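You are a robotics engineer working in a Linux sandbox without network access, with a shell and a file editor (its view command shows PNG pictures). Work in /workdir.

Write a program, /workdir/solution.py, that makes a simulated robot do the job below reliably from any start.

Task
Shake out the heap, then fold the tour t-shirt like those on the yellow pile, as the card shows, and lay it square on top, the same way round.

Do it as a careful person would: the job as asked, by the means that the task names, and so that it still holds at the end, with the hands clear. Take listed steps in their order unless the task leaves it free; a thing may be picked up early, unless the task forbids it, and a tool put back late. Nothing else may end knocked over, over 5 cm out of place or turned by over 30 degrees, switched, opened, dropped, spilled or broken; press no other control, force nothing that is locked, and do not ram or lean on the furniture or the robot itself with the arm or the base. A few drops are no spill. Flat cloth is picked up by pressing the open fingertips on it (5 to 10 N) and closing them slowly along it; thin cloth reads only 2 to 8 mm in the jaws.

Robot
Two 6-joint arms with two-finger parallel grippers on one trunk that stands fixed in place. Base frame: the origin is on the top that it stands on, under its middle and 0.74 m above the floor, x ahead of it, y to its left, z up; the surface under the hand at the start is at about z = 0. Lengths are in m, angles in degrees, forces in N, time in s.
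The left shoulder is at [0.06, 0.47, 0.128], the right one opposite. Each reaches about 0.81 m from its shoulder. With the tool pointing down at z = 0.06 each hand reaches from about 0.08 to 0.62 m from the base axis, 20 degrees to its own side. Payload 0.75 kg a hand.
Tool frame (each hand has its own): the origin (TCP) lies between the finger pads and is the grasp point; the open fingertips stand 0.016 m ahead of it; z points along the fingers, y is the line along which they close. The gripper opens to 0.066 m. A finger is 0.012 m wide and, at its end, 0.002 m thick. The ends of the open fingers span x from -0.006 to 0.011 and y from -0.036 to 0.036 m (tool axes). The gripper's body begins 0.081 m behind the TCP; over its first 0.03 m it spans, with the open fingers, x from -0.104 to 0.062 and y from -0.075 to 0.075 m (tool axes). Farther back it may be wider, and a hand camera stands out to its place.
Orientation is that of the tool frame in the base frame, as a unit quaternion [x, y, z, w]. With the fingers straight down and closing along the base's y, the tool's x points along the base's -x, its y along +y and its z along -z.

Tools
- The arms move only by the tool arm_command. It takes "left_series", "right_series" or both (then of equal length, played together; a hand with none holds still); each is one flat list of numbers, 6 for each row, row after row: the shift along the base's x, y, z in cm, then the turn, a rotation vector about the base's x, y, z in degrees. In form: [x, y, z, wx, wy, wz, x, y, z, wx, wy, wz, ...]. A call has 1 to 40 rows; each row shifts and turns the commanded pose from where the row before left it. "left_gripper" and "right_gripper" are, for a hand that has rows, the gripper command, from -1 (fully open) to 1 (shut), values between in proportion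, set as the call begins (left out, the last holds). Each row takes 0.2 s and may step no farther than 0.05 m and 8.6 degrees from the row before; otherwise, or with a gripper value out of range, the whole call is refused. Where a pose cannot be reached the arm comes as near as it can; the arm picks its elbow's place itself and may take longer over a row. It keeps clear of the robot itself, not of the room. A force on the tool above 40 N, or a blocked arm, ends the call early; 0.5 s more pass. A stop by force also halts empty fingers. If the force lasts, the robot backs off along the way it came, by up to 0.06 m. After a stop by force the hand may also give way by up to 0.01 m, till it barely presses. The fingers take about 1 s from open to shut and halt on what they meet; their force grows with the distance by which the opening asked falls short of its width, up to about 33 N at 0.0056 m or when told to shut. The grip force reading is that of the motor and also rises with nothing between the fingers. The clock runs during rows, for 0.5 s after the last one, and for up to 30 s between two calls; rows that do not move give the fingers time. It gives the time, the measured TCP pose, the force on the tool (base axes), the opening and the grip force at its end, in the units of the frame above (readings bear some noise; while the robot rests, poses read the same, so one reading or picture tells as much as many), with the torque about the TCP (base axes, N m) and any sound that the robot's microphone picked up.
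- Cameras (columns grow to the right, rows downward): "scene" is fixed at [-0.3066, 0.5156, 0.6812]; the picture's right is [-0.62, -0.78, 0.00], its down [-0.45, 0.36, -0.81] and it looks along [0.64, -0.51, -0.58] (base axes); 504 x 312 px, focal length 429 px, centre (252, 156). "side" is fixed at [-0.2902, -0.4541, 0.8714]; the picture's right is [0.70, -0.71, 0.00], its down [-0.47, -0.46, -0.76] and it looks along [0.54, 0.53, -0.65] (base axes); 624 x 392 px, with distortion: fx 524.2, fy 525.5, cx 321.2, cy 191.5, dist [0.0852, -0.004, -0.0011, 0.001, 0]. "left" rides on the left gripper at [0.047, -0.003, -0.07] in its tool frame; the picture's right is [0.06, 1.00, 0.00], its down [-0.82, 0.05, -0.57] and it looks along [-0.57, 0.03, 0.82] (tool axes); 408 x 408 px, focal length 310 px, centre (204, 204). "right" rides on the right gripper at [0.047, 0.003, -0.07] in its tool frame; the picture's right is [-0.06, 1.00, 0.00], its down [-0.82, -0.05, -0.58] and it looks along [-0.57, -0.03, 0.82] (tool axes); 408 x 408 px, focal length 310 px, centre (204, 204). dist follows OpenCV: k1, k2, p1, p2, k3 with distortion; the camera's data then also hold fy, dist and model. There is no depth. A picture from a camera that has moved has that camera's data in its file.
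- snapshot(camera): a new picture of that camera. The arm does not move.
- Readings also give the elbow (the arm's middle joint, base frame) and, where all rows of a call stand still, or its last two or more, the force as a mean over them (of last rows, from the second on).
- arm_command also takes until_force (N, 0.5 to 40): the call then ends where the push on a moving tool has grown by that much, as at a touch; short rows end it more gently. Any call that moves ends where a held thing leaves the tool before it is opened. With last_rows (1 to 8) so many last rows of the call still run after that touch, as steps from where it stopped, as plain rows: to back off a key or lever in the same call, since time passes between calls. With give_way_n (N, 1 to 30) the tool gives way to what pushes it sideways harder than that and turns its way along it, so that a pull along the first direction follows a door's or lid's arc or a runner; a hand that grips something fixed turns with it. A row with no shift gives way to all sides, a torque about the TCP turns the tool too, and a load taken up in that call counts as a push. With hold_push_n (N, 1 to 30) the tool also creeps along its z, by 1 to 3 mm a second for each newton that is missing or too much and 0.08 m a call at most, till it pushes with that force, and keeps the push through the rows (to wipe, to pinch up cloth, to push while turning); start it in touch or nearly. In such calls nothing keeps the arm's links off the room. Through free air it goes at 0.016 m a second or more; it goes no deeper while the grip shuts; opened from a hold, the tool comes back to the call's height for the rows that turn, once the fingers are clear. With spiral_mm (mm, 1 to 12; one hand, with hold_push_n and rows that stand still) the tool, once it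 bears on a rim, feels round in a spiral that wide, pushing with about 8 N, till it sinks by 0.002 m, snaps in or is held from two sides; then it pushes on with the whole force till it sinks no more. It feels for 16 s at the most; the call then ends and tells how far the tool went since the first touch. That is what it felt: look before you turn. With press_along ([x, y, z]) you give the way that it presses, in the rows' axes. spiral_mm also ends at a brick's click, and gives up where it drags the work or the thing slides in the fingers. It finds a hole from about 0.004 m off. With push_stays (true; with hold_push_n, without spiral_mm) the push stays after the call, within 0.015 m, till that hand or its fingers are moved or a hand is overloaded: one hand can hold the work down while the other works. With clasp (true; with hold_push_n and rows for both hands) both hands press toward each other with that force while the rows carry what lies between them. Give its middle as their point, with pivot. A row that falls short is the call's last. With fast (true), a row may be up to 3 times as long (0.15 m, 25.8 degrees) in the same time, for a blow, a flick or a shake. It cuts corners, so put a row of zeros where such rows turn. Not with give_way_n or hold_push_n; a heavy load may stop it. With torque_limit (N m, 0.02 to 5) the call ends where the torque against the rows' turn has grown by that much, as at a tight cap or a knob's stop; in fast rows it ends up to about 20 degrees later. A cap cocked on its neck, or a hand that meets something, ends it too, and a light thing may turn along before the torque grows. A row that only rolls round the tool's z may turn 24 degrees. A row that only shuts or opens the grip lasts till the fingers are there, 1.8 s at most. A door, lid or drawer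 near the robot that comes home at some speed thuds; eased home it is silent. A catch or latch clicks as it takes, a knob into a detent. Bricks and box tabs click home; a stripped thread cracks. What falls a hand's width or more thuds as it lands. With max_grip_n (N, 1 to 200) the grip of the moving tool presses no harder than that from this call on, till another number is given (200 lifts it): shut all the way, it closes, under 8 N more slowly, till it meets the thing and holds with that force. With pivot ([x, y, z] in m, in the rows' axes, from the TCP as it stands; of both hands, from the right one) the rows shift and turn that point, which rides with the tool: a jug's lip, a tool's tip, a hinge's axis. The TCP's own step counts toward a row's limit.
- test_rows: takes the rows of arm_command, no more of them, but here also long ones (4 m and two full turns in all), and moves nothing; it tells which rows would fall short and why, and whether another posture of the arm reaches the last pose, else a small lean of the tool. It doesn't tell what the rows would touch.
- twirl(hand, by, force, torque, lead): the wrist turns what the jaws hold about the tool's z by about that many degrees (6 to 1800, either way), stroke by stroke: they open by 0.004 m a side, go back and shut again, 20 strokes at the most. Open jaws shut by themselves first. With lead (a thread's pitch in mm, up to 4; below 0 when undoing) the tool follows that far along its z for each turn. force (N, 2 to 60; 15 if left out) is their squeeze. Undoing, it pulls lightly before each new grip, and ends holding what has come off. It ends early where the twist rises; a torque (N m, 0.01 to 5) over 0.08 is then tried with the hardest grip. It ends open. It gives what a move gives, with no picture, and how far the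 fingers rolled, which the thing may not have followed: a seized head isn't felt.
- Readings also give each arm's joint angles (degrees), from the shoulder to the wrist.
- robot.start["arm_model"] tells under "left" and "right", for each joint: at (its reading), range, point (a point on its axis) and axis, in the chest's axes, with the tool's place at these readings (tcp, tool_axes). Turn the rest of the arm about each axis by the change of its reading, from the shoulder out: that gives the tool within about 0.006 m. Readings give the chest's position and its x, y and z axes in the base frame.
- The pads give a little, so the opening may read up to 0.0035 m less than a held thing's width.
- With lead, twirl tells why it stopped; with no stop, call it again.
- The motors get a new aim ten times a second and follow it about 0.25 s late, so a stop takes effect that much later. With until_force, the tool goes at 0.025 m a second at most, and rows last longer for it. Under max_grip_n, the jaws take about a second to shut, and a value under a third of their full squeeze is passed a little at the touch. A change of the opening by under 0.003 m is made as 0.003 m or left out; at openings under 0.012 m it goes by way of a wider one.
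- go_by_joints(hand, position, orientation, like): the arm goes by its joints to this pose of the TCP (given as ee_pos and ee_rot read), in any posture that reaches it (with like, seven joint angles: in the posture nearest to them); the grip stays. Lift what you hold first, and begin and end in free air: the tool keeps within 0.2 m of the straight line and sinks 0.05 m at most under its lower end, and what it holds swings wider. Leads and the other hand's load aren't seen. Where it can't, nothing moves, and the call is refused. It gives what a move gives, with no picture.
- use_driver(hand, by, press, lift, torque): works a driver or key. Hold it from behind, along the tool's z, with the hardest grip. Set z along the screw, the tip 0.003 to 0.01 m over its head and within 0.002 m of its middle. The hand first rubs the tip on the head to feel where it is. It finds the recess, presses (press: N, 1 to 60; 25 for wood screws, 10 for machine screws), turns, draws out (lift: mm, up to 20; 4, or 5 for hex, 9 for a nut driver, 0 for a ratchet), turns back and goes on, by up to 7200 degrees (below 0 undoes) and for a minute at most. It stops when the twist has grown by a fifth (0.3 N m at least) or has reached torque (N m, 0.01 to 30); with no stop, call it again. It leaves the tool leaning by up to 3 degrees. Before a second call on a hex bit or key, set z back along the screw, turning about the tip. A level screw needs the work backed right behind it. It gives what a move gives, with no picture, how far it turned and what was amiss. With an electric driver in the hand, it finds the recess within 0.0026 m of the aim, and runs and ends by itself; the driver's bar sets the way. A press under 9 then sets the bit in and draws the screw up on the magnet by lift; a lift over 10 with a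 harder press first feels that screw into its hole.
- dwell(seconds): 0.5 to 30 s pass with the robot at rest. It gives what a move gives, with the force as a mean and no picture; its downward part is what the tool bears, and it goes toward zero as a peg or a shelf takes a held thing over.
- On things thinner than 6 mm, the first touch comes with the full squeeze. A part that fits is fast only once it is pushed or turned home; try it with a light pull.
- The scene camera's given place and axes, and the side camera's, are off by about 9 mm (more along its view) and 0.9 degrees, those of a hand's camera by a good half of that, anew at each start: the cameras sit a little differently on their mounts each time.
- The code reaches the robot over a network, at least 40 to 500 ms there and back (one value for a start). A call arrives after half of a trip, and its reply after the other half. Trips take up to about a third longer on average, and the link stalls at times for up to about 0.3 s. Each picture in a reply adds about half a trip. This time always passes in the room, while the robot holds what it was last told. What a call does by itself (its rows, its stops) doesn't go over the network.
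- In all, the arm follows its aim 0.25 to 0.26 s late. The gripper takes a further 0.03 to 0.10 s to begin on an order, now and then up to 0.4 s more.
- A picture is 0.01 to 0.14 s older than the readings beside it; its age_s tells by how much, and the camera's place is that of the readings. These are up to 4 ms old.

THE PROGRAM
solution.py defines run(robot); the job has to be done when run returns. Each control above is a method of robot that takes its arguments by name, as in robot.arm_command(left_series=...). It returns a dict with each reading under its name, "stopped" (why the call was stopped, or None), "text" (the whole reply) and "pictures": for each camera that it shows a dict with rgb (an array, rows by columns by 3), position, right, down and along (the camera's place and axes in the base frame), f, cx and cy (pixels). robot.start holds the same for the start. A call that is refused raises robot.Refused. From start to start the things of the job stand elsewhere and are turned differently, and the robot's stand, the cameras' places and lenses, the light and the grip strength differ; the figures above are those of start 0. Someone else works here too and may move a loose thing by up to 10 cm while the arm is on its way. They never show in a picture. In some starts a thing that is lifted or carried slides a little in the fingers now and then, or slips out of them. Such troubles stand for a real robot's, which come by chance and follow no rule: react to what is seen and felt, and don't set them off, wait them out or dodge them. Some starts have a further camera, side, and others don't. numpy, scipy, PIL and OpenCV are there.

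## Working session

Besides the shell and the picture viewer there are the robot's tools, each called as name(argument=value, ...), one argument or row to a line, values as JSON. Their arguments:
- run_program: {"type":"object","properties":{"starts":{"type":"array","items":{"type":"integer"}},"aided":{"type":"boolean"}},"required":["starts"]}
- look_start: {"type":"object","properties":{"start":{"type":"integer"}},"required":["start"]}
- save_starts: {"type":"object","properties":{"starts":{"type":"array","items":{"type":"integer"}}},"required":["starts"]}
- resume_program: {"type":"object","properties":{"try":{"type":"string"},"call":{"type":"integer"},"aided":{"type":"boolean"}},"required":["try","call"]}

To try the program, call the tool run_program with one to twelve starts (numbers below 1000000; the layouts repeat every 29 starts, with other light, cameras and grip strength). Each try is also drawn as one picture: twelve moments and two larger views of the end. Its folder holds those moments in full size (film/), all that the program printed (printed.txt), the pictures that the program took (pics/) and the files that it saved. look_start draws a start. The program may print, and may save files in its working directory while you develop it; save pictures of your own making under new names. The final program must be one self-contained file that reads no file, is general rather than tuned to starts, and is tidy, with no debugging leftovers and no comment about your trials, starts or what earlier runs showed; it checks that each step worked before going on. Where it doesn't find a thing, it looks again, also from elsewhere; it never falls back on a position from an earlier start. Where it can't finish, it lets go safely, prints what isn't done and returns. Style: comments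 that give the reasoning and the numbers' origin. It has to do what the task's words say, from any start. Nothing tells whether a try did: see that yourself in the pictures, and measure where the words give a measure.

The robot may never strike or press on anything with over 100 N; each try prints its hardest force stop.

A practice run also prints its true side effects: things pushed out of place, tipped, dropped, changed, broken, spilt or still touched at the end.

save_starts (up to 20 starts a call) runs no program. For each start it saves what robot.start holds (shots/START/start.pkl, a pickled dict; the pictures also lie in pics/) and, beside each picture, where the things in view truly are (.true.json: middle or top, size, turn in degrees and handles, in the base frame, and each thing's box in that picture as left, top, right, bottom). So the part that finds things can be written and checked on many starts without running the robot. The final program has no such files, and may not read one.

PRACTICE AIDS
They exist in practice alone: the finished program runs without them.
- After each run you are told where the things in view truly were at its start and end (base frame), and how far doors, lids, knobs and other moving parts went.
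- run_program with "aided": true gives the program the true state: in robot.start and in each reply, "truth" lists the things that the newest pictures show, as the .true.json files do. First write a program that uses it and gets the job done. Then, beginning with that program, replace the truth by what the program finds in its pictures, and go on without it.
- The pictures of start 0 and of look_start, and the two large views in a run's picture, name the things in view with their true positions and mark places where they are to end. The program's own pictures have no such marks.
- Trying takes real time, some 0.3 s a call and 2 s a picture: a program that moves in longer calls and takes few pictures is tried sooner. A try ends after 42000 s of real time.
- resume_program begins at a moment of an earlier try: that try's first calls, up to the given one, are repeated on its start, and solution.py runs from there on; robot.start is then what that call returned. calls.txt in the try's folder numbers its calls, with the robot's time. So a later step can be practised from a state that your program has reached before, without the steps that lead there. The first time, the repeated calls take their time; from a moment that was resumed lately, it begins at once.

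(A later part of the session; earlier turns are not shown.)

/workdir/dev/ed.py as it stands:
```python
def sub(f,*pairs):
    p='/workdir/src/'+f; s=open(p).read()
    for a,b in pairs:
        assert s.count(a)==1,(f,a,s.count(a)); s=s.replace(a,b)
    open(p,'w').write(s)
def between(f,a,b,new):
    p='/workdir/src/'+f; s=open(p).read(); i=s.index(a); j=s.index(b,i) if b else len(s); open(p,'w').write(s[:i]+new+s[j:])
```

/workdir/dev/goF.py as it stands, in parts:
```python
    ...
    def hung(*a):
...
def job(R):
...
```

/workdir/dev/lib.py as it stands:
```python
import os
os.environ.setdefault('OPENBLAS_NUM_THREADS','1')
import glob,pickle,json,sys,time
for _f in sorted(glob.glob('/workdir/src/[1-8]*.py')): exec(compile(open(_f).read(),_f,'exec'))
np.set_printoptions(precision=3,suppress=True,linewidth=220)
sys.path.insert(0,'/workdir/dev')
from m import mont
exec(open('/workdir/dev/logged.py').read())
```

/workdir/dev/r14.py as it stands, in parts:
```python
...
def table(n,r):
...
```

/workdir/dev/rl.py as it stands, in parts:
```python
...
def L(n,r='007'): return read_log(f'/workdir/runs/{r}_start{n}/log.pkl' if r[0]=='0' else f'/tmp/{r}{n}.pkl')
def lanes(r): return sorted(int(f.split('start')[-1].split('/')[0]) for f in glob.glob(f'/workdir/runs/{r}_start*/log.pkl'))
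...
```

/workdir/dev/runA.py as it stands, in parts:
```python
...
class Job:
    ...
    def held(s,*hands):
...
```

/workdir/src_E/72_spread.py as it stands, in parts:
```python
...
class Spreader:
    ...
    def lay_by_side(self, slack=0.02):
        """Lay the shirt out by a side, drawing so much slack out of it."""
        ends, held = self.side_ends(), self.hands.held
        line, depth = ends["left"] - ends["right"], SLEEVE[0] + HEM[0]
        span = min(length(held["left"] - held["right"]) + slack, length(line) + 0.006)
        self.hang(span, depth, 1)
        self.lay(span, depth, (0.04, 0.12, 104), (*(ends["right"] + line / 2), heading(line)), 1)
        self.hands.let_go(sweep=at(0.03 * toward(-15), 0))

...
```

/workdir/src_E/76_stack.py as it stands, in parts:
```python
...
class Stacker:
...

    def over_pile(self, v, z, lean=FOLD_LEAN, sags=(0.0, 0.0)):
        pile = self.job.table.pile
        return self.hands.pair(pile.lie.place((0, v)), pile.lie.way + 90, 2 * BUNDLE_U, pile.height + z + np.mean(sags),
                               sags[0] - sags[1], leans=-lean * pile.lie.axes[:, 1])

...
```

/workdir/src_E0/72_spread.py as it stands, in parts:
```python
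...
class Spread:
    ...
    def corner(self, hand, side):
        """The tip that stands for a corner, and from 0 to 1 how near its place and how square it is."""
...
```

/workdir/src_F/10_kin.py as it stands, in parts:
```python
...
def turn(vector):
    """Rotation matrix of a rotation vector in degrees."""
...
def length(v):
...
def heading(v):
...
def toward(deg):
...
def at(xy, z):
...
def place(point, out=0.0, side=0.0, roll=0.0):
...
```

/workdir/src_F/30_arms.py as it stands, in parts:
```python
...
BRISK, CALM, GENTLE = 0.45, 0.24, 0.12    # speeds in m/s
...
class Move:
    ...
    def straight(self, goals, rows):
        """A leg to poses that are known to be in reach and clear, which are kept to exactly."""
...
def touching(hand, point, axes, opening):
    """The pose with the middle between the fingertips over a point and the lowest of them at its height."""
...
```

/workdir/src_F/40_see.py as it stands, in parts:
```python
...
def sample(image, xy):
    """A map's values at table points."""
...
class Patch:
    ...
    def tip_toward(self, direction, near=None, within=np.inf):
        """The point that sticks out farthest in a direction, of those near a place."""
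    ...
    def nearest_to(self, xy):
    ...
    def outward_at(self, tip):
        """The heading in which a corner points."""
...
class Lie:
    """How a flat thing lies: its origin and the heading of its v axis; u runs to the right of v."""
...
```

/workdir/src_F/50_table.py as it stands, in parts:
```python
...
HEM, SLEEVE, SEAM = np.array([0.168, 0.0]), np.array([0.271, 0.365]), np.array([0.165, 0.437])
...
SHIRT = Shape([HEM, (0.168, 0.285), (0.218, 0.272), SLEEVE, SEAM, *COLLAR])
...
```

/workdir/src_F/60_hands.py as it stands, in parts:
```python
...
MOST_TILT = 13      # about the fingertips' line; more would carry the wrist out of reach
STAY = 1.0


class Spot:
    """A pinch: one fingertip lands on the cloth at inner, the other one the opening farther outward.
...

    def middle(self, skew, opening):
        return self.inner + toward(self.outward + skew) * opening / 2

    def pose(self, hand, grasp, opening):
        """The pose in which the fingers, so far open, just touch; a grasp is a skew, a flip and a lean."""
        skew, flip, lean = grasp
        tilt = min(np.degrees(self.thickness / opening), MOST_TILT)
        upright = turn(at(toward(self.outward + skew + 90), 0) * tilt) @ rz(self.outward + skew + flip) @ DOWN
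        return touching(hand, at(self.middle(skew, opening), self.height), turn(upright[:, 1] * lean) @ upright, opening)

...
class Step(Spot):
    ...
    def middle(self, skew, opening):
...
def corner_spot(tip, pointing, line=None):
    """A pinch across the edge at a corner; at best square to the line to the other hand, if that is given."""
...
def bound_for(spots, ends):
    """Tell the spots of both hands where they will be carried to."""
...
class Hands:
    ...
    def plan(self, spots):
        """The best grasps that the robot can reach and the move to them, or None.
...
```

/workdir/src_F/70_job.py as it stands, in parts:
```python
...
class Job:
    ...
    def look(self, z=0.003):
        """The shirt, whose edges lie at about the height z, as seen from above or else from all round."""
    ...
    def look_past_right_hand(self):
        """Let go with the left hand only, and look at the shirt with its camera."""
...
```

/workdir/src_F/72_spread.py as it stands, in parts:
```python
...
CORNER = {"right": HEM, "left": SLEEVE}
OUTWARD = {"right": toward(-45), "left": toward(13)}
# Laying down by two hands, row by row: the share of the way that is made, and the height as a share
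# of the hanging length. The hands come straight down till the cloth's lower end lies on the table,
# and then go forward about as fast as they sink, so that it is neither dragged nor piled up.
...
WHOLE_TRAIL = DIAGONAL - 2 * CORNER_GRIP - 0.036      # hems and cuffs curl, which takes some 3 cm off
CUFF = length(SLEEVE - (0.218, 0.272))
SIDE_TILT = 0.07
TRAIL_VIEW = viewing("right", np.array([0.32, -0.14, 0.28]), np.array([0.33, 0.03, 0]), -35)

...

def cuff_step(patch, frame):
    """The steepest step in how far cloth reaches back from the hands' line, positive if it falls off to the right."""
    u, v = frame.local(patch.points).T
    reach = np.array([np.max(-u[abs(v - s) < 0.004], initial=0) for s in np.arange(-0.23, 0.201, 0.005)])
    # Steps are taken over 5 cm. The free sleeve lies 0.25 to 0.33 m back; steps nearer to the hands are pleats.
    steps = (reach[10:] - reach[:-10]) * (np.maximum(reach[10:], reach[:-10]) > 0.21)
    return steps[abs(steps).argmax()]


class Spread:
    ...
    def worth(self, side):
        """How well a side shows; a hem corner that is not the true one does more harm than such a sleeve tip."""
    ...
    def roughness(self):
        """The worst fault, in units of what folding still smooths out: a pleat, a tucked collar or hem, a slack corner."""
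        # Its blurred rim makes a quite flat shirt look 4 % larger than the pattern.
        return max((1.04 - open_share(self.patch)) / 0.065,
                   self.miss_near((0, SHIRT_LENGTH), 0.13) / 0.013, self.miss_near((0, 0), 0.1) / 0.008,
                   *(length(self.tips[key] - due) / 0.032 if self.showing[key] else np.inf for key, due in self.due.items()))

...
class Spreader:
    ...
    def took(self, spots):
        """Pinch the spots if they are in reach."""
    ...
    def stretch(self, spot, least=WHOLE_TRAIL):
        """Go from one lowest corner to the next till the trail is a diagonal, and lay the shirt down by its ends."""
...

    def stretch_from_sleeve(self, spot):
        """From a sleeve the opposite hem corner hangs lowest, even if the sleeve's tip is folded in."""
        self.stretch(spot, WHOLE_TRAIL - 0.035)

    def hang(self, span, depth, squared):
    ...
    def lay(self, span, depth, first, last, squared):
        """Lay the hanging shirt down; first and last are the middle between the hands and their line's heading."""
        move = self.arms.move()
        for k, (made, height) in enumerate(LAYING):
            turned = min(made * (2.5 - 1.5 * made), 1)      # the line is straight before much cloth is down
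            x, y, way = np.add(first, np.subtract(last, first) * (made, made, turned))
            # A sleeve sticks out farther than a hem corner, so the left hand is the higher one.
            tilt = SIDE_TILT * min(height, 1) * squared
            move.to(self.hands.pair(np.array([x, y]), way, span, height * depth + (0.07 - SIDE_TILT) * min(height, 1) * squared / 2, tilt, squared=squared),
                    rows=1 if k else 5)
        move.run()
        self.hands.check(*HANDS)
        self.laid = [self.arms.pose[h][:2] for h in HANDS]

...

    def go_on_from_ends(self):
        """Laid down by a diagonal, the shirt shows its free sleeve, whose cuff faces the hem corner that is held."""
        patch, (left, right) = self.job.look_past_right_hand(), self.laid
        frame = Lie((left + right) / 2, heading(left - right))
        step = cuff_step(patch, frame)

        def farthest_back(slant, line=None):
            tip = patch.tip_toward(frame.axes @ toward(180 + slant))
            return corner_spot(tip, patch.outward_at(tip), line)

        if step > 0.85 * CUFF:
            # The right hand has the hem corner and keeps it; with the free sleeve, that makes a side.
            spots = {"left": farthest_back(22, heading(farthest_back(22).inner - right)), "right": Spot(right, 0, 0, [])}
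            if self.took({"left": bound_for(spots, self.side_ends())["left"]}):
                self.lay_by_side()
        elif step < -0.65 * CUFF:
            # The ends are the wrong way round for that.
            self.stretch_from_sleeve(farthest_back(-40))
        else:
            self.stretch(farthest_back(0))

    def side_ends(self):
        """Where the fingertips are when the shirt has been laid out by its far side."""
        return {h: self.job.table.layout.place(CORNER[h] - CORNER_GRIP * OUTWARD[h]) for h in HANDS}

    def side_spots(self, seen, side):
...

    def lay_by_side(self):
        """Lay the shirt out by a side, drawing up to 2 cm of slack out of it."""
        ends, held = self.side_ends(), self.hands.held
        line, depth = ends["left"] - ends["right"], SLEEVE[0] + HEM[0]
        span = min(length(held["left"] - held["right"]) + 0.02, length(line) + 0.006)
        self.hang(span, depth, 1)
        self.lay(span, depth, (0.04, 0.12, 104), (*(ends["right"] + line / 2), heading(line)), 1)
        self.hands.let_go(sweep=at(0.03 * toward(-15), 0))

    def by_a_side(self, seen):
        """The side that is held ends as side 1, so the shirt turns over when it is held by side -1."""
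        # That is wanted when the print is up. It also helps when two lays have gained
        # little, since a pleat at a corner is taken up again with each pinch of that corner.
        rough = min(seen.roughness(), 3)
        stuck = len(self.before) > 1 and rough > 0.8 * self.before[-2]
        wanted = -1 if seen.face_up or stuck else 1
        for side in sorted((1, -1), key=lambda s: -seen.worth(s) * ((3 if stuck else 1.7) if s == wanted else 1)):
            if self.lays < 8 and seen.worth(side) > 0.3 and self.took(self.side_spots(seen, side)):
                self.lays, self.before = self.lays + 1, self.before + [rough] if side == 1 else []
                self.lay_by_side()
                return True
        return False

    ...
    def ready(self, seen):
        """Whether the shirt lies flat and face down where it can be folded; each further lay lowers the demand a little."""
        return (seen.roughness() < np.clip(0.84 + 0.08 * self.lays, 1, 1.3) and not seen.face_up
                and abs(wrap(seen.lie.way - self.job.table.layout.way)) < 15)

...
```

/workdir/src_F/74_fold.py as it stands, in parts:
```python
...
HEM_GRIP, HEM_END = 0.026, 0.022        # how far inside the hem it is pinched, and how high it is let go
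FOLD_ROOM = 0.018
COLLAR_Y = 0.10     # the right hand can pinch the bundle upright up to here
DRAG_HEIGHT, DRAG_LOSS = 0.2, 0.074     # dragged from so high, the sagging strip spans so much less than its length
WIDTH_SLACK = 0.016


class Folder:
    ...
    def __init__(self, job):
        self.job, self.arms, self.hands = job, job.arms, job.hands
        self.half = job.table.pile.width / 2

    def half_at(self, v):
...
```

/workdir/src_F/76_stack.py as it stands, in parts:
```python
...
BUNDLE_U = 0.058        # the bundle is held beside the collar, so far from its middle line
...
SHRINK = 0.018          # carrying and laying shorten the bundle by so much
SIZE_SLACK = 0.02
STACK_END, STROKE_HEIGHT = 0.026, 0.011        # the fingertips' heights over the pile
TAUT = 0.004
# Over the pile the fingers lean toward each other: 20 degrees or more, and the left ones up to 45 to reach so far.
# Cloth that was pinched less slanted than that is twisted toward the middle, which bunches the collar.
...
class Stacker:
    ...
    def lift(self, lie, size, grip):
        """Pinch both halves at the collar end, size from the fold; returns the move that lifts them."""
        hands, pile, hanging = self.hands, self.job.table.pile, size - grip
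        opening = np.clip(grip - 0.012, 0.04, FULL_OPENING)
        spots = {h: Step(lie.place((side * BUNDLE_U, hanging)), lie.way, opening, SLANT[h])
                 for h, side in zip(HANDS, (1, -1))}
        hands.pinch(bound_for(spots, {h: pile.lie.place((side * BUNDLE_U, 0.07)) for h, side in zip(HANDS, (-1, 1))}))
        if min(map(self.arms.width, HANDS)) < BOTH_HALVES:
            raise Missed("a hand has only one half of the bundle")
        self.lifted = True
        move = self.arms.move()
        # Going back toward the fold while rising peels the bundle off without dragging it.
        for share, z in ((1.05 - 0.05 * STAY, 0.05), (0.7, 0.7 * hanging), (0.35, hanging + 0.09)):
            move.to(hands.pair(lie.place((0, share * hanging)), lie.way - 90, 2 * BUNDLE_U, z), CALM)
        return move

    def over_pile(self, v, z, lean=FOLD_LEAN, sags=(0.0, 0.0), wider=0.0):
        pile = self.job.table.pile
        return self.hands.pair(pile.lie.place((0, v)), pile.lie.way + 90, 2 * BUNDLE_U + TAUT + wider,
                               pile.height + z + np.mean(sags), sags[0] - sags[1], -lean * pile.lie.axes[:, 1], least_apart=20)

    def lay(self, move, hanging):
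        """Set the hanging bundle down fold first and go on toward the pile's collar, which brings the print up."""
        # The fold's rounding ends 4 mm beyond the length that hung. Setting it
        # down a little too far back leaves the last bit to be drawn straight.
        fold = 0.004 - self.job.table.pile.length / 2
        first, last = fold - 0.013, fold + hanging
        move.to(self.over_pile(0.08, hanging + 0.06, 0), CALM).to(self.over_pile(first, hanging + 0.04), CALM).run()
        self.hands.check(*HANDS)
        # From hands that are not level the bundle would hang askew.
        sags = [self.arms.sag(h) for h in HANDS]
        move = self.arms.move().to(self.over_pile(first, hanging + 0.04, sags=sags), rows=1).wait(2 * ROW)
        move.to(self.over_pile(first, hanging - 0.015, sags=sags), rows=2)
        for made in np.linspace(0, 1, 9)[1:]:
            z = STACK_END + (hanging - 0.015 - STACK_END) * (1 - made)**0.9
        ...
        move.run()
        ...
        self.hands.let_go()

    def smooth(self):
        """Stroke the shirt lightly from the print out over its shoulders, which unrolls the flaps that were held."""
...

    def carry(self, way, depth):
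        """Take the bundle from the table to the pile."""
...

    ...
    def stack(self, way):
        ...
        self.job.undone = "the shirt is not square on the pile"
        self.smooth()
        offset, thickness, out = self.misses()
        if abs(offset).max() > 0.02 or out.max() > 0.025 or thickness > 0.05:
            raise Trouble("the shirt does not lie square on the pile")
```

```bash
cd /workdir/dev; cat r25.py; python3 - <<'E'
from rl import *
for r,ns in(('022',[58,73,82,84]),):
  for n in ns:
    G=L(n,r)
    for k,t,w,a,rep in G:
        if k=='note' and a[0]=='pile': print(n,'pile',np.round(rep['size'],3),np.round(rep['origin'],3),round(rep['way'],1),{k:v for k,v in rep['truth'].items() if 'pile' in k or 'fold' in k} )
        if k=='note' and a[0]=='look' and a[1]=='laid': print('   ',rep['truth'])
E
```

```text
# r25.py round "[starts]" : strip, bundle, end (top), end (scene), end (side)
from r5 import *
r=sys.argv[1]; rows=[]
def gam(im): im=im[...,::-1].astype(np.float32); return (255*(im/im.max())**.7).astype(np.uint8)
for n in eval(sys.argv[2]):
    G=L(n,r); S=stages(n,r); ims=[]; p0=[e[4] for e in G if e[0]=='note' and e[3][0]=='pile'][0]; l=Lie(p0['origin'],p0['way'])
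    last=lambda tag:([s for s in S if s['stage'] in tag] or [None])[-1]
    s=last(('side1',)); c=np.array(s['tr']['centre']); ims.append(topview(s,(c[0]+.26,c[1]+.26,c[0]-.26,c[1]-.26),.0013,.008)[0])
    s=last(('hem','stack')); c=np.array(s['tr']['centre']); ims.append(topview(s,(c[0]+.16,c[1]+.16,c[0]-.16,c[1]-.16),.0008,.015)[0])
    s=last(('laid',)) or last(('end',))
    if s:
        c=l.origin; im,q=topview(s,(c[0]+.16,c[1]+.16,c[0]-.16,c[1]-.16),.0008,.06)
        w,h,_=p0['size']; cv2.polylines(im,[np.array([q(p) for p in l.place(np.array([[1,1],[1,-1],[-1,-1],[-1,1]])*(w/2,h/2))])],True,(255,255,255),1); ims.append(im)
        c=np.r_[c,.05]
        for p in s['P']:
            if p.name in('scene','side'):
                u=p.project(c); k=.17*p.lens[0,0]/length(c-p.pos); ims.append(gam(cv2.getRectSubPix(p.rgb,(int(2*k),int(2*k)),tuple(map(float,u)))))
        t=s['tr']; f=lambda x:np.c_[l.local(np.array(x)[:,:2]),np.array(x)[:,2]-.041].__mul__(1e3).round().astype(int).tolist()
        print(n,'size',np.round(p0['size'],3),'corners',f(t['corners']),'own',f(t['own_corners']),'neck',f([t['neck']]),'top',round(t['top_z']*1e3-41))
    ims=[cv2.resize(o,(400,400),interpolation=cv2.INTER_CUBIC) for o in ims]; ims+=[ims[0]*0]*(5-len(ims)); cv2.putText(ims[0],str(n),(3,18),0,.7,(255,255,255),2); rows.append(np.hstack(ims[:5]))
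cv2.imwrite('/workdir/view/a.jpg',np.vstack(rows))
58 pile [0.207 0.232 0.039] [ 0.061 -0.231] 13.6 {'folding card': {'name': 'folding card', 'centre': [0.556, -0.136, 0.133], 'size': [0.42, 0.193, 0.265], 'yaw': -95.0, 'tilt': 0, 'foot_top_z': [0.0, 0.265]}, 'folded tour t-shirt': {'name': 'folded tour t-shirt', 'centre': [0.061, -0.228, 0.031], 'size': [0.215, 0.244, 0.021], 'yaw': -74.0, 'tilt': 0, 'foot_top_z': [0.021, 0.041]}}
    {'name': 'tour t-shirt', 'centre': [0.049, -0.239, 0.057], 'corners': [[0.172, -0.298, 0.066], [0.129, -0.12, 0.055], [-0.078, -0.189, 0.05], [-0.019, -0.359, 0.047]], 'top_z': 0.083, 'own_corners': [[0.136, -0.201, 0.052], [0.166, -0.236, 0.051], [0.042, -0.206, 0.056], [0.094, -0.276, 0.051]], 'lies_open': 0.24, 'neck': [0.152, -0.214, 0.061]}
73 pile [0.209 0.234 0.036] [ 0.118 -0.199] 14.4 {'folded tour t-shirt': {'name': 'folded tour t-shirt', 'centre': [0.117, -0.196, 0.031], 'size': [0.215, 0.244, 0.021], 'yaw': -74.0, 'tilt': 0, 'foot_top_z': [0.021, 0.041]}, 'folding card': {'name': 'folding card', 'centre': [0.634, -0.079, 0.133], 'size': [0.42, 0.193, 0.265], 'yaw': -90.0, 'tilt': 0, 'foot_top_z': [0.0, 0.265]}}
    {'name': 'tour t-shirt', 'centre': [0.108, -0.211, 0.058], 'corners': [[0.224, -0.272, 0.086], [0.191, -0.11, 0.049], [-0.011, -0.156, 0.048], [0.031, -0.331, 0.057]], 'top_z': 0.093, 'own_corners': [[0.163, -0.152, 0.055], [0.178, -0.236, 0.054], [0.114, -0.172, 0.058], [0.166, -0.246, 0.054]], 'lies_open': 0.23, 'neck': [0.214, -0.2, 0.056]}
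82 pile [0.21  0.234 0.033] [ 0.159 -0.215] 14.0 {'folded tour t-shirt': {'name': 'folded tour t-shirt', 'centre': [0.155, -0.215, 0.031], 'size': [0.215, 0.244, 0.021], 'yaw': -74.0, 'tilt': 0, 'foot_top_z': [0.021, 0.041]}, 'folding card': {'name': 'folding card', 'centre': [0.644, 0.054, 0.133], 'size': [0.42, 0.193, 0.265], 'yaw': -90.0, 'tilt': 0, 'foot_top_z': [0.0, 0.265]}}
    {'name': 'tour t-shirt', 'centre': [0.142, -0.223, 0.056], 'corners': [[0.265, -0.281, 0.069], [0.225, -0.111, 0.049], [0.016, -0.168, 0.057], [0.074, -0.35, 0.05]], 'top_z': 0.081, 'own_corners': [[0.221, -0.194, 0.058], [0.231, -0.211, 0.061], [0.148, -0.187, 0.059], [0.183, -0.25, 0.052]], 'lies_open': 0.25, 'neck': [0.257, -0.199, 0.046]}
84 pile [0.209 0.233 0.033] [ 0.174 -0.243] 7.0 {'folded tour t-shirt': {'name': 'folded tour t-shirt', 'centre': [0.177, -0.241, 0.031], 'size': [0.215, 0.244, 0.021], 'yaw': -81.0, 'tilt': 0, 'foot_top_z': [0.021, 0.041]}, 'folding card': {'name': 'folding card', 'centre': [0.597, -0.015, 0.133], 'size': [0.42, 0.193, 0.265], 'yaw': -87.0, 'tilt': 0, 'foot_top_z': [0.0, 0.265]}}
    {'name': 'tour t-shirt', 'centre': [0.154, -0.243, 0.055], 'corners': [[0.279, -0.325, 0.073], [0.249, -0.146, 0.057], [0.032, -0.173, 0.05], [0.074, -0.358, 0.048]], 'top_z': 0.078, 'own_corners': [[0.235, -0.194, 0.055], [0.238, -0.297, 0.051], [0.18, -0.19, 0.056], [0.182, -0.282, 0.062]], 'lies_open': 0.26, 'neck': [0.268, -0.24, 0.043]}
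```

```bash
cd /workdir/dev; python3 - <<'E'
from ed import *
# ---- stacking
sub('76_stack.py',
("""STACK_END, STROKE_HEIGHT = 0.026, 0.011        # the fingertips' heights over the pile
TAUT = 0.004
""","""STACK_END = 0.026       # the fingertips let go so high over the pile, at the middle of the bundle's thickness
TAUT = 0.004            # hands that lean together sag together, so they are sent this much farther apart
"""),
("SIZE_SLACK = 0.02\n","SIZE_SLACK = 0.022      # the task allows 2.5 cm, and an outline is seen to about 3 mm\n"),
("((1.05 - 0.05 * STAY, 0.05)","((1.0, 0.05)"),
("sags=(0.0, 0.0), wider=0.0):","sags=(0.0, 0.0)):"),
("2 * BUNDLE_U + TAUT + wider,","2 * BUNDLE_U + TAUT,"),
("""        # The fold's rounding ends 4 mm beyond the length that hung. Setting it
        # down a little too far back leaves the last bit to be drawn straight.
        fold = 0.004 - self.job""","""        # The fold's rounding ends 8 mm beyond the length that hung. Setting it
        # down a little too far back leaves the last bit to be drawn straight.
        fold = 0.008 - self.job"""),
("        self.smooth()\n",""),
("if abs(offset).max() > 0.02 or out.max() > 0.025 or thickness > 0.05:","if max(abs(offset).max(), out.max()) > SIZE_SLACK or thickness > 0.05:"),
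)
between('76_stack.py',"    def smooth(self):","    def carry(","")
sub('60_hands.py',("STAY = 1.0\n",""),
("""    def middle(self, skew, opening):
        return super().middle(skew, STAY * opening + (1 - STAY) * self.opening)

""",""),
("""    def middle(self, skew, opening):
        return self.inner + toward(self.outward + skew) * opening / 2

""",""),
("        return touching(hand, at(self.middle(skew, opening), self.height), turn(","        middle = self.inner + toward(self.outward + skew) * opening / 2\n        return touching(hand, at(middle, self.height), turn("),
)
# ---- spreading
sub('72_spread.py',
("""CUFF = length(SLEEVE - (0.218, 0.272))
SIDE_TILT = 0.07
""","""CUFF_STEP, SHOULDER_STEP = 0.145, 0.097     # a free sleeve stands out steeply at its cuff, and slopes at its shoulder
SIDE_TILT = 0.075       # a sleeve sticks out farther than a hem corner, so its hand is this much higher
"""),
("""def cuff_step(patch, frame):
    \"\"\"The steepest step in how far cloth reaches back from the hands' line, positive if it falls off to the right.\"\"\"
""","""def cuff_faces_right(patch, frame):
    \"\"\"Whether the cloth that reaches back from the hands' line falls off steeply to the right, and only there.\"\"\"
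"""),
("    return steps[abs(steps).argmax()]\n","    return steps.max() > CUFF_STEP and steps.min() > -SHOULDER_STEP\n"),
("""                   *(length(self.tips[key] - due) / 0.032 if self.showing[key] else np.inf for key, due in self.due.items()))""",
"""                   *(length(self.tips[key] - due) / CORNER_SLACK[key[0]] if self.showing[key] else np.inf
                     for key, due in self.due.items()))"""),
("""OUTWARD = {"right": toward(-45), "left": toward(13)}
""","""OUTWARD = {"right": toward(-45), "left": toward(13)}
CORNER_SLACK = {"right": 0.045, "left": 0.032}      # so far out of place, a corner is still drawn straight in folding
"""),
("""    def stretch_from_sleeve(self, spot):
        \"\"\"From a sleeve the opposite hem corner hangs lowest, even if the sleeve's tip is folded in.\"\"\"
        self.stretch(spot, WHOLE_TRAIL - 0.035)
""","""    def stretch_from_sleeve(self, spot):
        \"\"\"From a sleeve the opposite hem corner hangs lowest, even if the sleeve's tip is folded in by 2 cm.\"\"\"
        self.stretch(spot, WHOLE_TRAIL - 0.02)
"""),
("""            # A sleeve sticks out farther than a hem corner, so the left hand is the higher one.
""",""),
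("height * depth + (0.07 - SIDE_TILT) * min(height, 1) * squared / 2, tilt, squared=squared),\n                    rows=1 if k else 5)","height * depth, tilt, squared=squared), rows=1 if k else 5)"),
("""    def lay_by_side(self):
        \"\"\"Lay the shirt out by a side, drawing up to 2 cm of slack out of it.\"\"\"
""","""    def lay_by_side(self, slack):
        \"\"\"Lay the shirt out by a side, drawing up to so much slack out of it.\"\"\"
"""),
("""        span = min(length(held["left"] - held["right"]) + 0.02, length(line) + 0.006)
""","""        span = min(length(held["left"] - held["right"]) + slack, length(line) + 0.006)
        self.lays += 1
"""),
("""            if self.lays < 8 and seen.worth(side) > 0.3 and self.took(self.side_spots(seen, side)):
                self.lays, self.before = self.lays + 1, self.before + [rough] if side == 1 else []
                self.lay_by_side()
""","""            # The corners that have just been held are known to be true ones, however they look.
            least = 0.1 if side == 1 and self.lays else 0.3
            if self.lays < MOST_LAYS and seen.worth(side) > least and self.took(self.side_spots(seen, side)):
                self.before = self.before + [rough] if side == 1 else []
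                self.lay_by_side(0.03)
"""),
("np.clip(0.84 + 0.08 * self.lays, 1, 1.3)","np.clip(0.76 + 0.08 * self.lays, 1, 1.3)"),
("TRAIL_VIEW =","MOST_LAYS = 9           # a pleat that has outlasted so many is better shaken out from a single corner\nTRAIL_VIEW ="),
)
between('72_spread.py',"    def go_on_from_ends(self):","    def side_ends(self):",'''    def go_on_from_ends(self):
        """Laid down by a diagonal, the shirt shows its free sleeve, whose cuff faces the hem corner that is held."""
        patch, (left, right) = self.job.look_past_right_hand(), self.laid
        frame = Lie((left + right) / 2, heading(left - right))
        if cuff_faces_right(patch, frame):
            # The right hand has the hem corner and keeps it; with the free sleeve, that makes a side.
            tip = patch.tip_toward(frame.axes @ toward(202))
            spots = {"left": corner_spot(tip, patch.outward_at(tip), heading(tip - right)), "right": Spot(right, 0, 0, [])}
            if self.took({"left": bound_for(spots, self.side_ends())["left"]}):
                return self.lay_by_side(0.06)
        # The ends are the wrong way round, so the left hand takes over the right one's, which is a true corner.
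        patch = self.job.look()
        tip = patch.tip_toward(-frame.axes[:, 1], patch.nearest_to(right), 0.06)
        spot = corner_spot(tip, patch.outward_at(tip))
        if self.hands.plan({"left": spot}):
            self.stretch_from_sleeve(spot)

''')
sub('74_fold.py',
("FOLD_ROOM = 0.018\n","FOLD_ROOM = 0.018   # the fold may form so far over the pile's foot, since it is carried clear of it afterwards\n"),
("WIDTH_SLACK = 0.016\n","WIDTH_SLACK = 0.018     # the card's limit for the size\n"),
("self.half = job.table.pile.width / 2\n","self.half = job.table.pile.width / 2 + 0.0025      # the pile's lower shirts stand out a little under the top one\n"),
)
E
grep -n "FOLD_ROOM" -B8 -A3 ../src/74_fold.py | sed -n 20,50p; grep -n "GENTLE" ../src/*.py; cat logged.py
```

```text
75-        across = np.linspace(-self.half, self.half, 9)
76-        while v < SHIRT_LENGTH / 2 and sample(table.space, lie.place(
77:                np.c_[across, np.full(9, v - (SHIRT_LENGTH + HEM_SHORT) / 2 + FOLD_ROOM)])).min() < 0:
78-            v += 0.005
79-        return v
80-
../src/30_arms.py:59:BRISK, CALM, GENTLE = 0.45, 0.24, 0.12    # speeds in m/s
import os,pickle,time
class Logged:
    """Wraps the robot: every call goes to log.pkl (a stream of pickles)."""
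    def __init__(s,robot,path='log.pkl'):
        s.r=robot; s.start=robot.start; s.Refused=robot.Refused; s.f=open(path,'wb'); s.truth={}; s.t=0; s.until=1e18; s.put('start',{},robot.start)
    def put(s,kind,args,r):
        s.t=r.get('time_s',s.t); r=dict(r)
        for t in r.get('truth') or []:
            k=t['name']
            if not(k.startswith('folded') and t['centre'][2]<.02): s.truth[k]=t
        r['pictures']={k:{**p,'rgb':cv2.imencode('.jpg',np.ascontiguousarray(p['rgb']),[1,98,cv2.IMWRITE_JPEG_SAMPLING_FACTOR,cv2.IMWRITE_JPEG_SAMPLING_FACTOR_444])[1]} for k,p in (r.get('pictures') or {}).items()}
        pickle.dump((kind,s.t,time.time(),args,r),s.f); s.f.flush()
    def note(s,*a,**k):
        pickle.dump(('note',s.t,time.time(),a,k),s.f); s.f.flush()
    def __getattr__(s,name):
        fn=getattr(s.r,name)
        def call(**k):
            if time.time()>s.until: raise TimeoutError('wall')
            r=fn(**k); s.put(name,k,r); return r
        return call
def read_log(path):
    f=open(path,'rb'); o=[]
    while True:
        try: e=pickle.load(f)
        except Exception: return o
        if e[0]!='note':
            for p in e[4]['pictures'].values(): p['rgb']=cv2.imdecode(p['rgb'],1)
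        o.append(e)
```

```bash
cd /workdir/dev; python3 - <<'E'
from rl import *
for r in('021','022'):
  for n in lanes(r):
    G=L(n,r); sp=None
    for k,t,w,a,rep in G:
        if k=='note' and a[0]=='pile': sp=rep['space'].astype(float)
        if k=='note' and a[0]=='lie' and rep['size']<.3:
            l=Lie(*rep['lie']); print(r,n,'gap',int(1e3*sample(sp,l.place(np.c_[np.linspace(-.09,.09,9),np.zeros(9)])).min()),'collar',l.place((0,rep['size'])).round(3),round(l.way))
E
```

```text
021 34 gap 9 collar [0.298 0.165] 94
021 36 gap -10 collar [0.286 0.097] 86
021 39 gap 4 collar [0.327 0.154] 93
021 45 gap 6 collar [0.308 0.152] 93
021 45 gap 7 collar [0.307 0.152] 93
021 54 gap -31 collar [0.257 0.099] 96
021 54 gap -23 collar [0.257 0.102] 96
021 54 gap -13 collar [0.256 0.105] 95
022 58 gap 23 collar [0.294 0.089] 87
022 62 gap 8 collar [0.319 0.136] 82
022 73 gap 51 collar [0.336 0.121] 98
022 82 gap 14 collar [0.32  0.139] 101
022 84 gap 5 collar [0.242 0.135] 91
```

```bash
cd /workdir/dev; python3 - <<'E'
from ed import *
sub('30_arms.py',("BRISK, CALM, GENTLE = 0.45, 0.24, 0.12    # speeds in m/s","BRISK, CALM = 0.45, 0.24            # speeds in m/s"))
sub('74_fold.py',("# the fold may form so far over the pile's foot, since it is carried clear of it afterwards","# carrying the hem over draws the fold this much toward the collar"))
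E
ls ../shots/22 ../shots/22/pics; python3 - <<'E'
import json,glob
for n in range(29):
    T={}
    for f in glob.glob(f'/workdir/shots/{n}/pics/*.true.json'):
        d=json.load(open(f)); d=d if isinstance(d,list) else d.get('things',d)
        for t in d: T[t['name']+('L' if t['centre'][2]<.02 and 'fold' in t['name'] else '')]=t
    print(n,{k[:9]:(v['centre'][:2],v.get('yaw')) for k,v in T.items() if k in('tour t-shirt','folded tour t-shirt','folding card')})
E
python3 m.py /workdir/view/a.jpg 2 500 ../shots/22/pics/000_scene.png ../shots/22/pics/000_side.png
```

```text
../shots/22:
pics
start.pkl

../shots/22/pics:
000_left.json
000_left.png
000_left.true.json
000_right.json
000_right.png
000_right.true.json
000_scene.json
000_scene.png
000_scene.true.json
000_side.json
000_side.png
000_side.true.json
0 {'tour t-sh': ([0.127, 0.139], None), 'folding c': ([0.556, -0.136], -95.0), 'folded to': ([0.061, -0.228], -74.0)}
1 {'tour t-sh': ([0.186, 0.163], None), 'folded to': ([0.168, -0.239], -118.0)}
2 {'tour t-sh': ([0.186, 0.163], None), 'folded to': ([0.12, -0.251], -95.0), 'folding c': ([0.629, -0.109], -87.0)}
3 {'tour t-sh': ([0.194, 0.177], None), 'folded to': ([0.153, -0.239], -97.0)}
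4 {'tour t-sh': ([0.203, 0.151], None), 'folded to': ([0.156, -0.243], -81.0)}
5 {'tour t-sh': ([0.194, 0.127], None), 'folded to': ([0.115, -0.21], -75.0)}
6 {'tour t-sh': ([0.194, 0.177], None), 'folded to': ([0.164, -0.195], -83.0)}
7 {'tour t-sh': ([0.186, 0.163], None), 'folded to': ([0.119, -0.227], -97.0), 'folding c': ([0.599, -0.092], -100.0)}
8 {'tour t-sh': ([0.177, 0.189], None), 'folded to': ([0.16, -0.22], -79.0)}
9 {'tour t-sh': ([0.153, 0.101], None), 'folded to': ([0.138, -0.21], -76.0)}
10 {'tour t-sh': ([0.186, 0.113], None), 'folded to': ([0.182, -0.192], -106.0)}
11 {'tour t-sh': ([0.177, 0.139], None), 'folded to': ([0.177, -0.208], -76.0), 'folding c': ([0.61, -0.1], -98.0)}
12 {'tour t-sh': ([0.203, 0.101], None), 'folded to': ([0.182, -0.245], -62.0)}
13 {'tour t-sh': ([0.203, 0.101], None), 'folded to': ([0.185, -0.198], -100.0)}
14 {'tour t-sh': ([0.177, 0.189], None), 'folded to': ([0.193, -0.25], -64.0)}
15 {'tour t-sh': ([0.186, 0.163], None), 'folded to': ([0.117, -0.196], -74.0)}
16 {'tour t-sh': ([0.186, 0.113], None), 'folded to': ([0.104, -0.204], -86.0)}
17 {'tour t-sh': ([0.194, 0.127], None), 'folded to': ([0.148, -0.211], -77.0), 'folding c': ([0.612, -0.097], -95.0)}
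18 {'tour t-sh': ([0.186, 0.163], None), 'folded to': ([0.14, -0.222], -77.0)}
19 {'tour t-sh': ([0.203, 0.101], None), 'folded to': ([0.168, -0.209], -84.0), 'folding c': ([0.614, -0.157], -95.0)}
20 {'tour t-sh': ([0.177, 0.189], None), 'folded to': ([0.13, -0.251], -90.0)}
21 {'tour t-sh': ([0.177, 0.139], None), 'folded to': ([0.128, -0.231], -80.0), 'folding c': ([0.625, -0.137], -88.0)}
22 {'tour t-sh': ([0.362, -0.046], None), 'folded to': ([0.116, 0.2], 144.0)}
23 {'tour t-sh': ([0.177, 0.189], None), 'folded to': ([0.106, -0.189], -83.0)}
24 {'tour t-sh': ([0.203, 0.151], None), 'folded to': ([0.155, -0.215], -74.0)}
25 {'tour t-sh': ([0.177, 0.139], None), 'folded to': ([0.186, -0.244], -66.0)}
26 {'tour t-sh': ([0.194, 0.177], None), 'folded to': ([0.177, -0.241], -81.0)}
27 {'tour t-sh': ([0.203, 0.101], None), 'folded to': ([0.152, -0.238], -73.0), 'folding c': ([0.594, -0.106], -99.0)}
28 {'tour t-sh': ([0.177, 0.189], None), 'folded to': ([0.158, -0.17], -89.0), 'folding c': ([0.594, -0.083], -90.0)}
```

View /workdir/view/a.jpg

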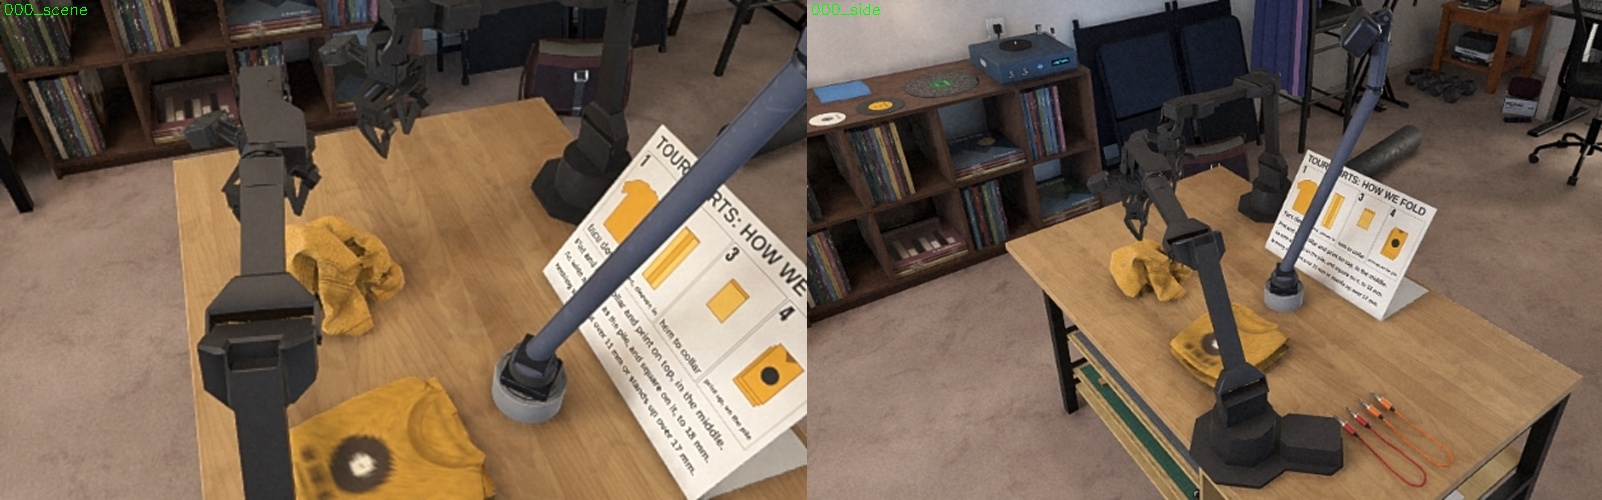

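```bash
cd /workdir; cat src/10_kin.py
```

```text
import itertools

import cv2
import numpy as np
from scipy.spatial import cKDTree
from scipy.spatial.transform import Rotation

HANDS = ("left", "right")
OTHER = {"left": "right", "right": "left"}
UP = np.array([0.0, 0.0, 1.0])


class Trouble(Exception):
    """A step did not have the effect that it should have had."""


class Missed(Trouble):
    """A pinch did not take what it was meant to; the shirt still lies as it lay."""


def retried(step, choices=range(3)):
    """Run a step with one choice after the other, as long as its pinch misses."""
    for choice in choices[:-1]:
        try:
            return step(choice)
        except Missed:
            continue
    return step(choices[-1])


# ---------------------------------------------------------------- geometry

def rx(deg):
    c, s = np.cos(np.radians(deg)), np.sin(np.radians(deg))
    return np.array([[1, 0, 0], [0, c, -s], [0, s, c]])


def ry(deg):
    c, s = np.cos(np.radians(deg)), np.sin(np.radians(deg))
    return np.array([[c, 0, s], [0, 1, 0], [-s, 0, c]])


def rz(deg):
    c, s = np.cos(np.radians(deg)), np.sin(np.radians(deg))
    return np.array([[c, -s, 0], [s, c, 0], [0, 0, 1]])


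def turn(vector):
    """Rotation matrix of a rotation vector in degrees."""
    return cv2.Rodrigues(np.radians(np.asarray(vector, float)))[0]


def turn_vector(matrix):
    return Rotation.from_matrix(matrix).as_rotvec(degrees=True)


def unit(v):
    v = np.asarray(v, float)
    return v / np.maximum(np.linalg.norm(v, axis=-1, keepdims=True), 1e-12)


def length(v):
    return np.linalg.norm(v, axis=-1)


def heading(v):
    return np.degrees(np.arctan2(v[1], v[0]))


def toward(deg):
    return rz(deg)[:2, 0]


def wrap(deg):
    return (deg + 180) % 360 - 180


def at(xy, z):
    return np.array([xy[0], xy[1], z], float)


# -------------------------------------------------------------- kinematics
# Link lengths, the upper arm's crank angle and the joint ranges are those of
# robot.start["arm_model"], less its third joint, which is locked. The elbow folds
# to 153 degrees only, and the wrist's pitch is cut by the 5 degrees that it may be off.

SHOULDER = {"left": np.array([0.06, 0.47, 0.128]), "right": np.array([0.06, -0.47, 0.128])}
UPPER_ARM, FOREARM, HAND, CRANK = 0.3059, 0.300, 0.1997, 11.25
JOINT_LOW = np.array([-175.0, -104, 2, -175, -105, -175])
JOINT_HIGH = np.array([175.0, 70, 153, 175, 121, 175])
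SENSE = {"left": np.array([-1, 1, 1, -1, 1, -1]), "right": np.ones(6)}      # of the joints' readings
FLANGE = np.array([[0.0, 0, 1], [0, 1, 0], [-1, 0, 0]])
TIP = 0.016          # the fingertips stand this far ahead of the TCP
FULL_OPENING = 0.066


def links(hand, q):
    """Elbow, wrist, TCP and tool axes at the joint angles q (right-handed on both arms)."""
    fore = rz(q[0]) @ ry(q[1] + q[2] - 90)
    elbow = SHOULDER[hand] + rz(q[0]) @ ry(q[1] + CRANK)[:, 2] * UPPER_ARM
    wrist = elbow + fore[:, 0] * FOREARM
    axes = fore @ rx(q[3]) @ ry(q[4]) @ rx(q[5]) @ FLANGE
    return elbow, wrist, wrist + axes[:, 2] * HAND, axes


def joints(hand, pos, axes):
    """Joint angles for a pose, elbow up and wrist bent forward; beyond reach, the arm is straight."""
    w = pos - axes[:, 2] * HAND - SHOULDER[hand]
    d = np.clip(length(w), 0.05, UPPER_ARM + FOREARM - 1e-6)
    raised = np.arccos((UPPER_ARM**2 + d * d - FOREARM**2) / (2 * UPPER_ARM * d))
    shoulder = np.degrees(np.arctan2(length(w[:2]), w[2]) - raised) - CRANK
    elbow = np.degrees(np.arccos((d * d - UPPER_ARM**2 - FOREARM**2) / (2 * UPPER_ARM * FOREARM))) + CRANK
    m = (rz(heading(w)) @ ry(shoulder + elbow - 90)).T @ axes @ FLANGE.T
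    wrist = [np.arctan2(m[1, 0], -m[2, 0]), np.arccos(np.clip(m[0, 0], -1, 1)), np.arctan2(m[0, 1], m[0, 2])]
    return np.array([heading(w), shoulder, elbow, *np.degrees(wrist)])


# A pose is [x, y, z, out, side, roll]: the TCP, how far the fingers lean from straight down
# (away from the shoulder, and to the left of that) and their roll; at roll 0 they close across
# the arm's own upright plane. Straight lines between such poses never wind the wrist up.

DOWN = ry(90) @ FLANGE
WRIST_REACH = UPPER_ARM + FOREARM - 0.018     # a quite straight elbow follows badly
WRIST_NEAR = 0.216      # with the elbow folded to 3 degrees from its stop


def place(point, out=0.0, side=0.0, roll=0.0):
    return np.r_[point, out, side, roll].astype(float)


def bearing(hand, point):
    return heading(np.asarray(point)[:2] - SHOULDER[hand][:2])


def axes_of(hand, pose):
    return rz(bearing(hand, pose)) @ turn((pose[4], -pose[3], 0)) @ DOWN @ rz(pose[5])


def pose_of(hand, pos, axes):
    local = rz(-bearing(hand, pos)) @ axes
    lean = unit(np.cross(-UP, local[:, 2])) * np.degrees(np.arccos(np.clip(-local[2, 2], -1, 1)))
    return place(pos, -lean[1], lean[0], heading((DOWN.T @ turn(-lean) @ local)[:, 0]))


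def beyond(hand, pose, count=6):
    """How far a pose is out of reach in metres; a degree past the range of the first joints counts 1 mm."""
    axes = axes_of(hand, pose)
    q = joints(hand, pose[:3], axes)
    past = np.maximum(JOINT_LOW + 3 - q, q - JOINT_HIGH + 3)[:count].max()
    return max(length(pose[:3] - axes[:, 2] * HAND - SHOULDER[hand]) - WRIST_REACH, past / 1000, 0)


def cramped(hand, pose):
    """Whether the fingers point out so far that the wrist is too near the shoulder, or nearly straight."""
    axes, outward = axes_of(hand, pose), pose[:3] - SHOULDER[hand]
    wrist, q = outward - axes[:, 2] * HAND, joints(hand, pose[:3], axes)
    return length(wrist) < WRIST_NEAR or wrist[:2] @ unit(outward[:2]) < 0.055 or q[4] * np.cos(np.radians(q[3])) < 18


def eased(hand, pose):
    """The pose, leaning as much out or in as its place calls for, rolled within range, or else drawn in."""
    pose = np.array(pose, float)
    while beyond(hand, pose, 5) > 0 and not cramped(hand, pose):
        pose[3] += 1
    while cramped(hand, pose) and pose[3] > -50:
        pose[3] -= 1
    rolled = pose[5] + wrap(joints(hand, pose[:3], axes_of(hand, pose))[5] - pose[5])
    pose[5] += np.clip(rolled, -170, 170) - rolled
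    for _ in range(25):
        if beyond(hand, pose, 5) == 0:
            break
        pose[:3] -= 0.004 * unit(pose[:3] - axes_of(hand, pose)[:, 2] * HAND - SHOULDER[hand])
    return pose
```

```bash
cd /workdir/dev; python3 - <<'E'
from rl import *
for r in('011','021','022'):
  o=[]
  for n in lanes(r):
    G=L(n,r)
    for k,t,w,a,rep in G:
        if k=='note' and a[0]=='pile':
            sp=rep['space'].astype(float); l=Lie(*rep['layout']); o.append('%d:%d'%(n,1e3*sample(sp,l.place(SHIRT.points)).min())); break
  print(r,*o)
E
```

```text
011 0:24 1:15 2:44 3:37 4:29 6:20 8:21 11:23 18:13 21:33 23:13 28:11
021 29:21 34:13 36:35 39:15 41:15 42:16 43:20 45:24 46:20 49:14 54:20 57:9
022 58:21 59:13 60:44 61:39 62:29 64:20 67:15 73:14 77:28 82:16 84:24 85:27
```

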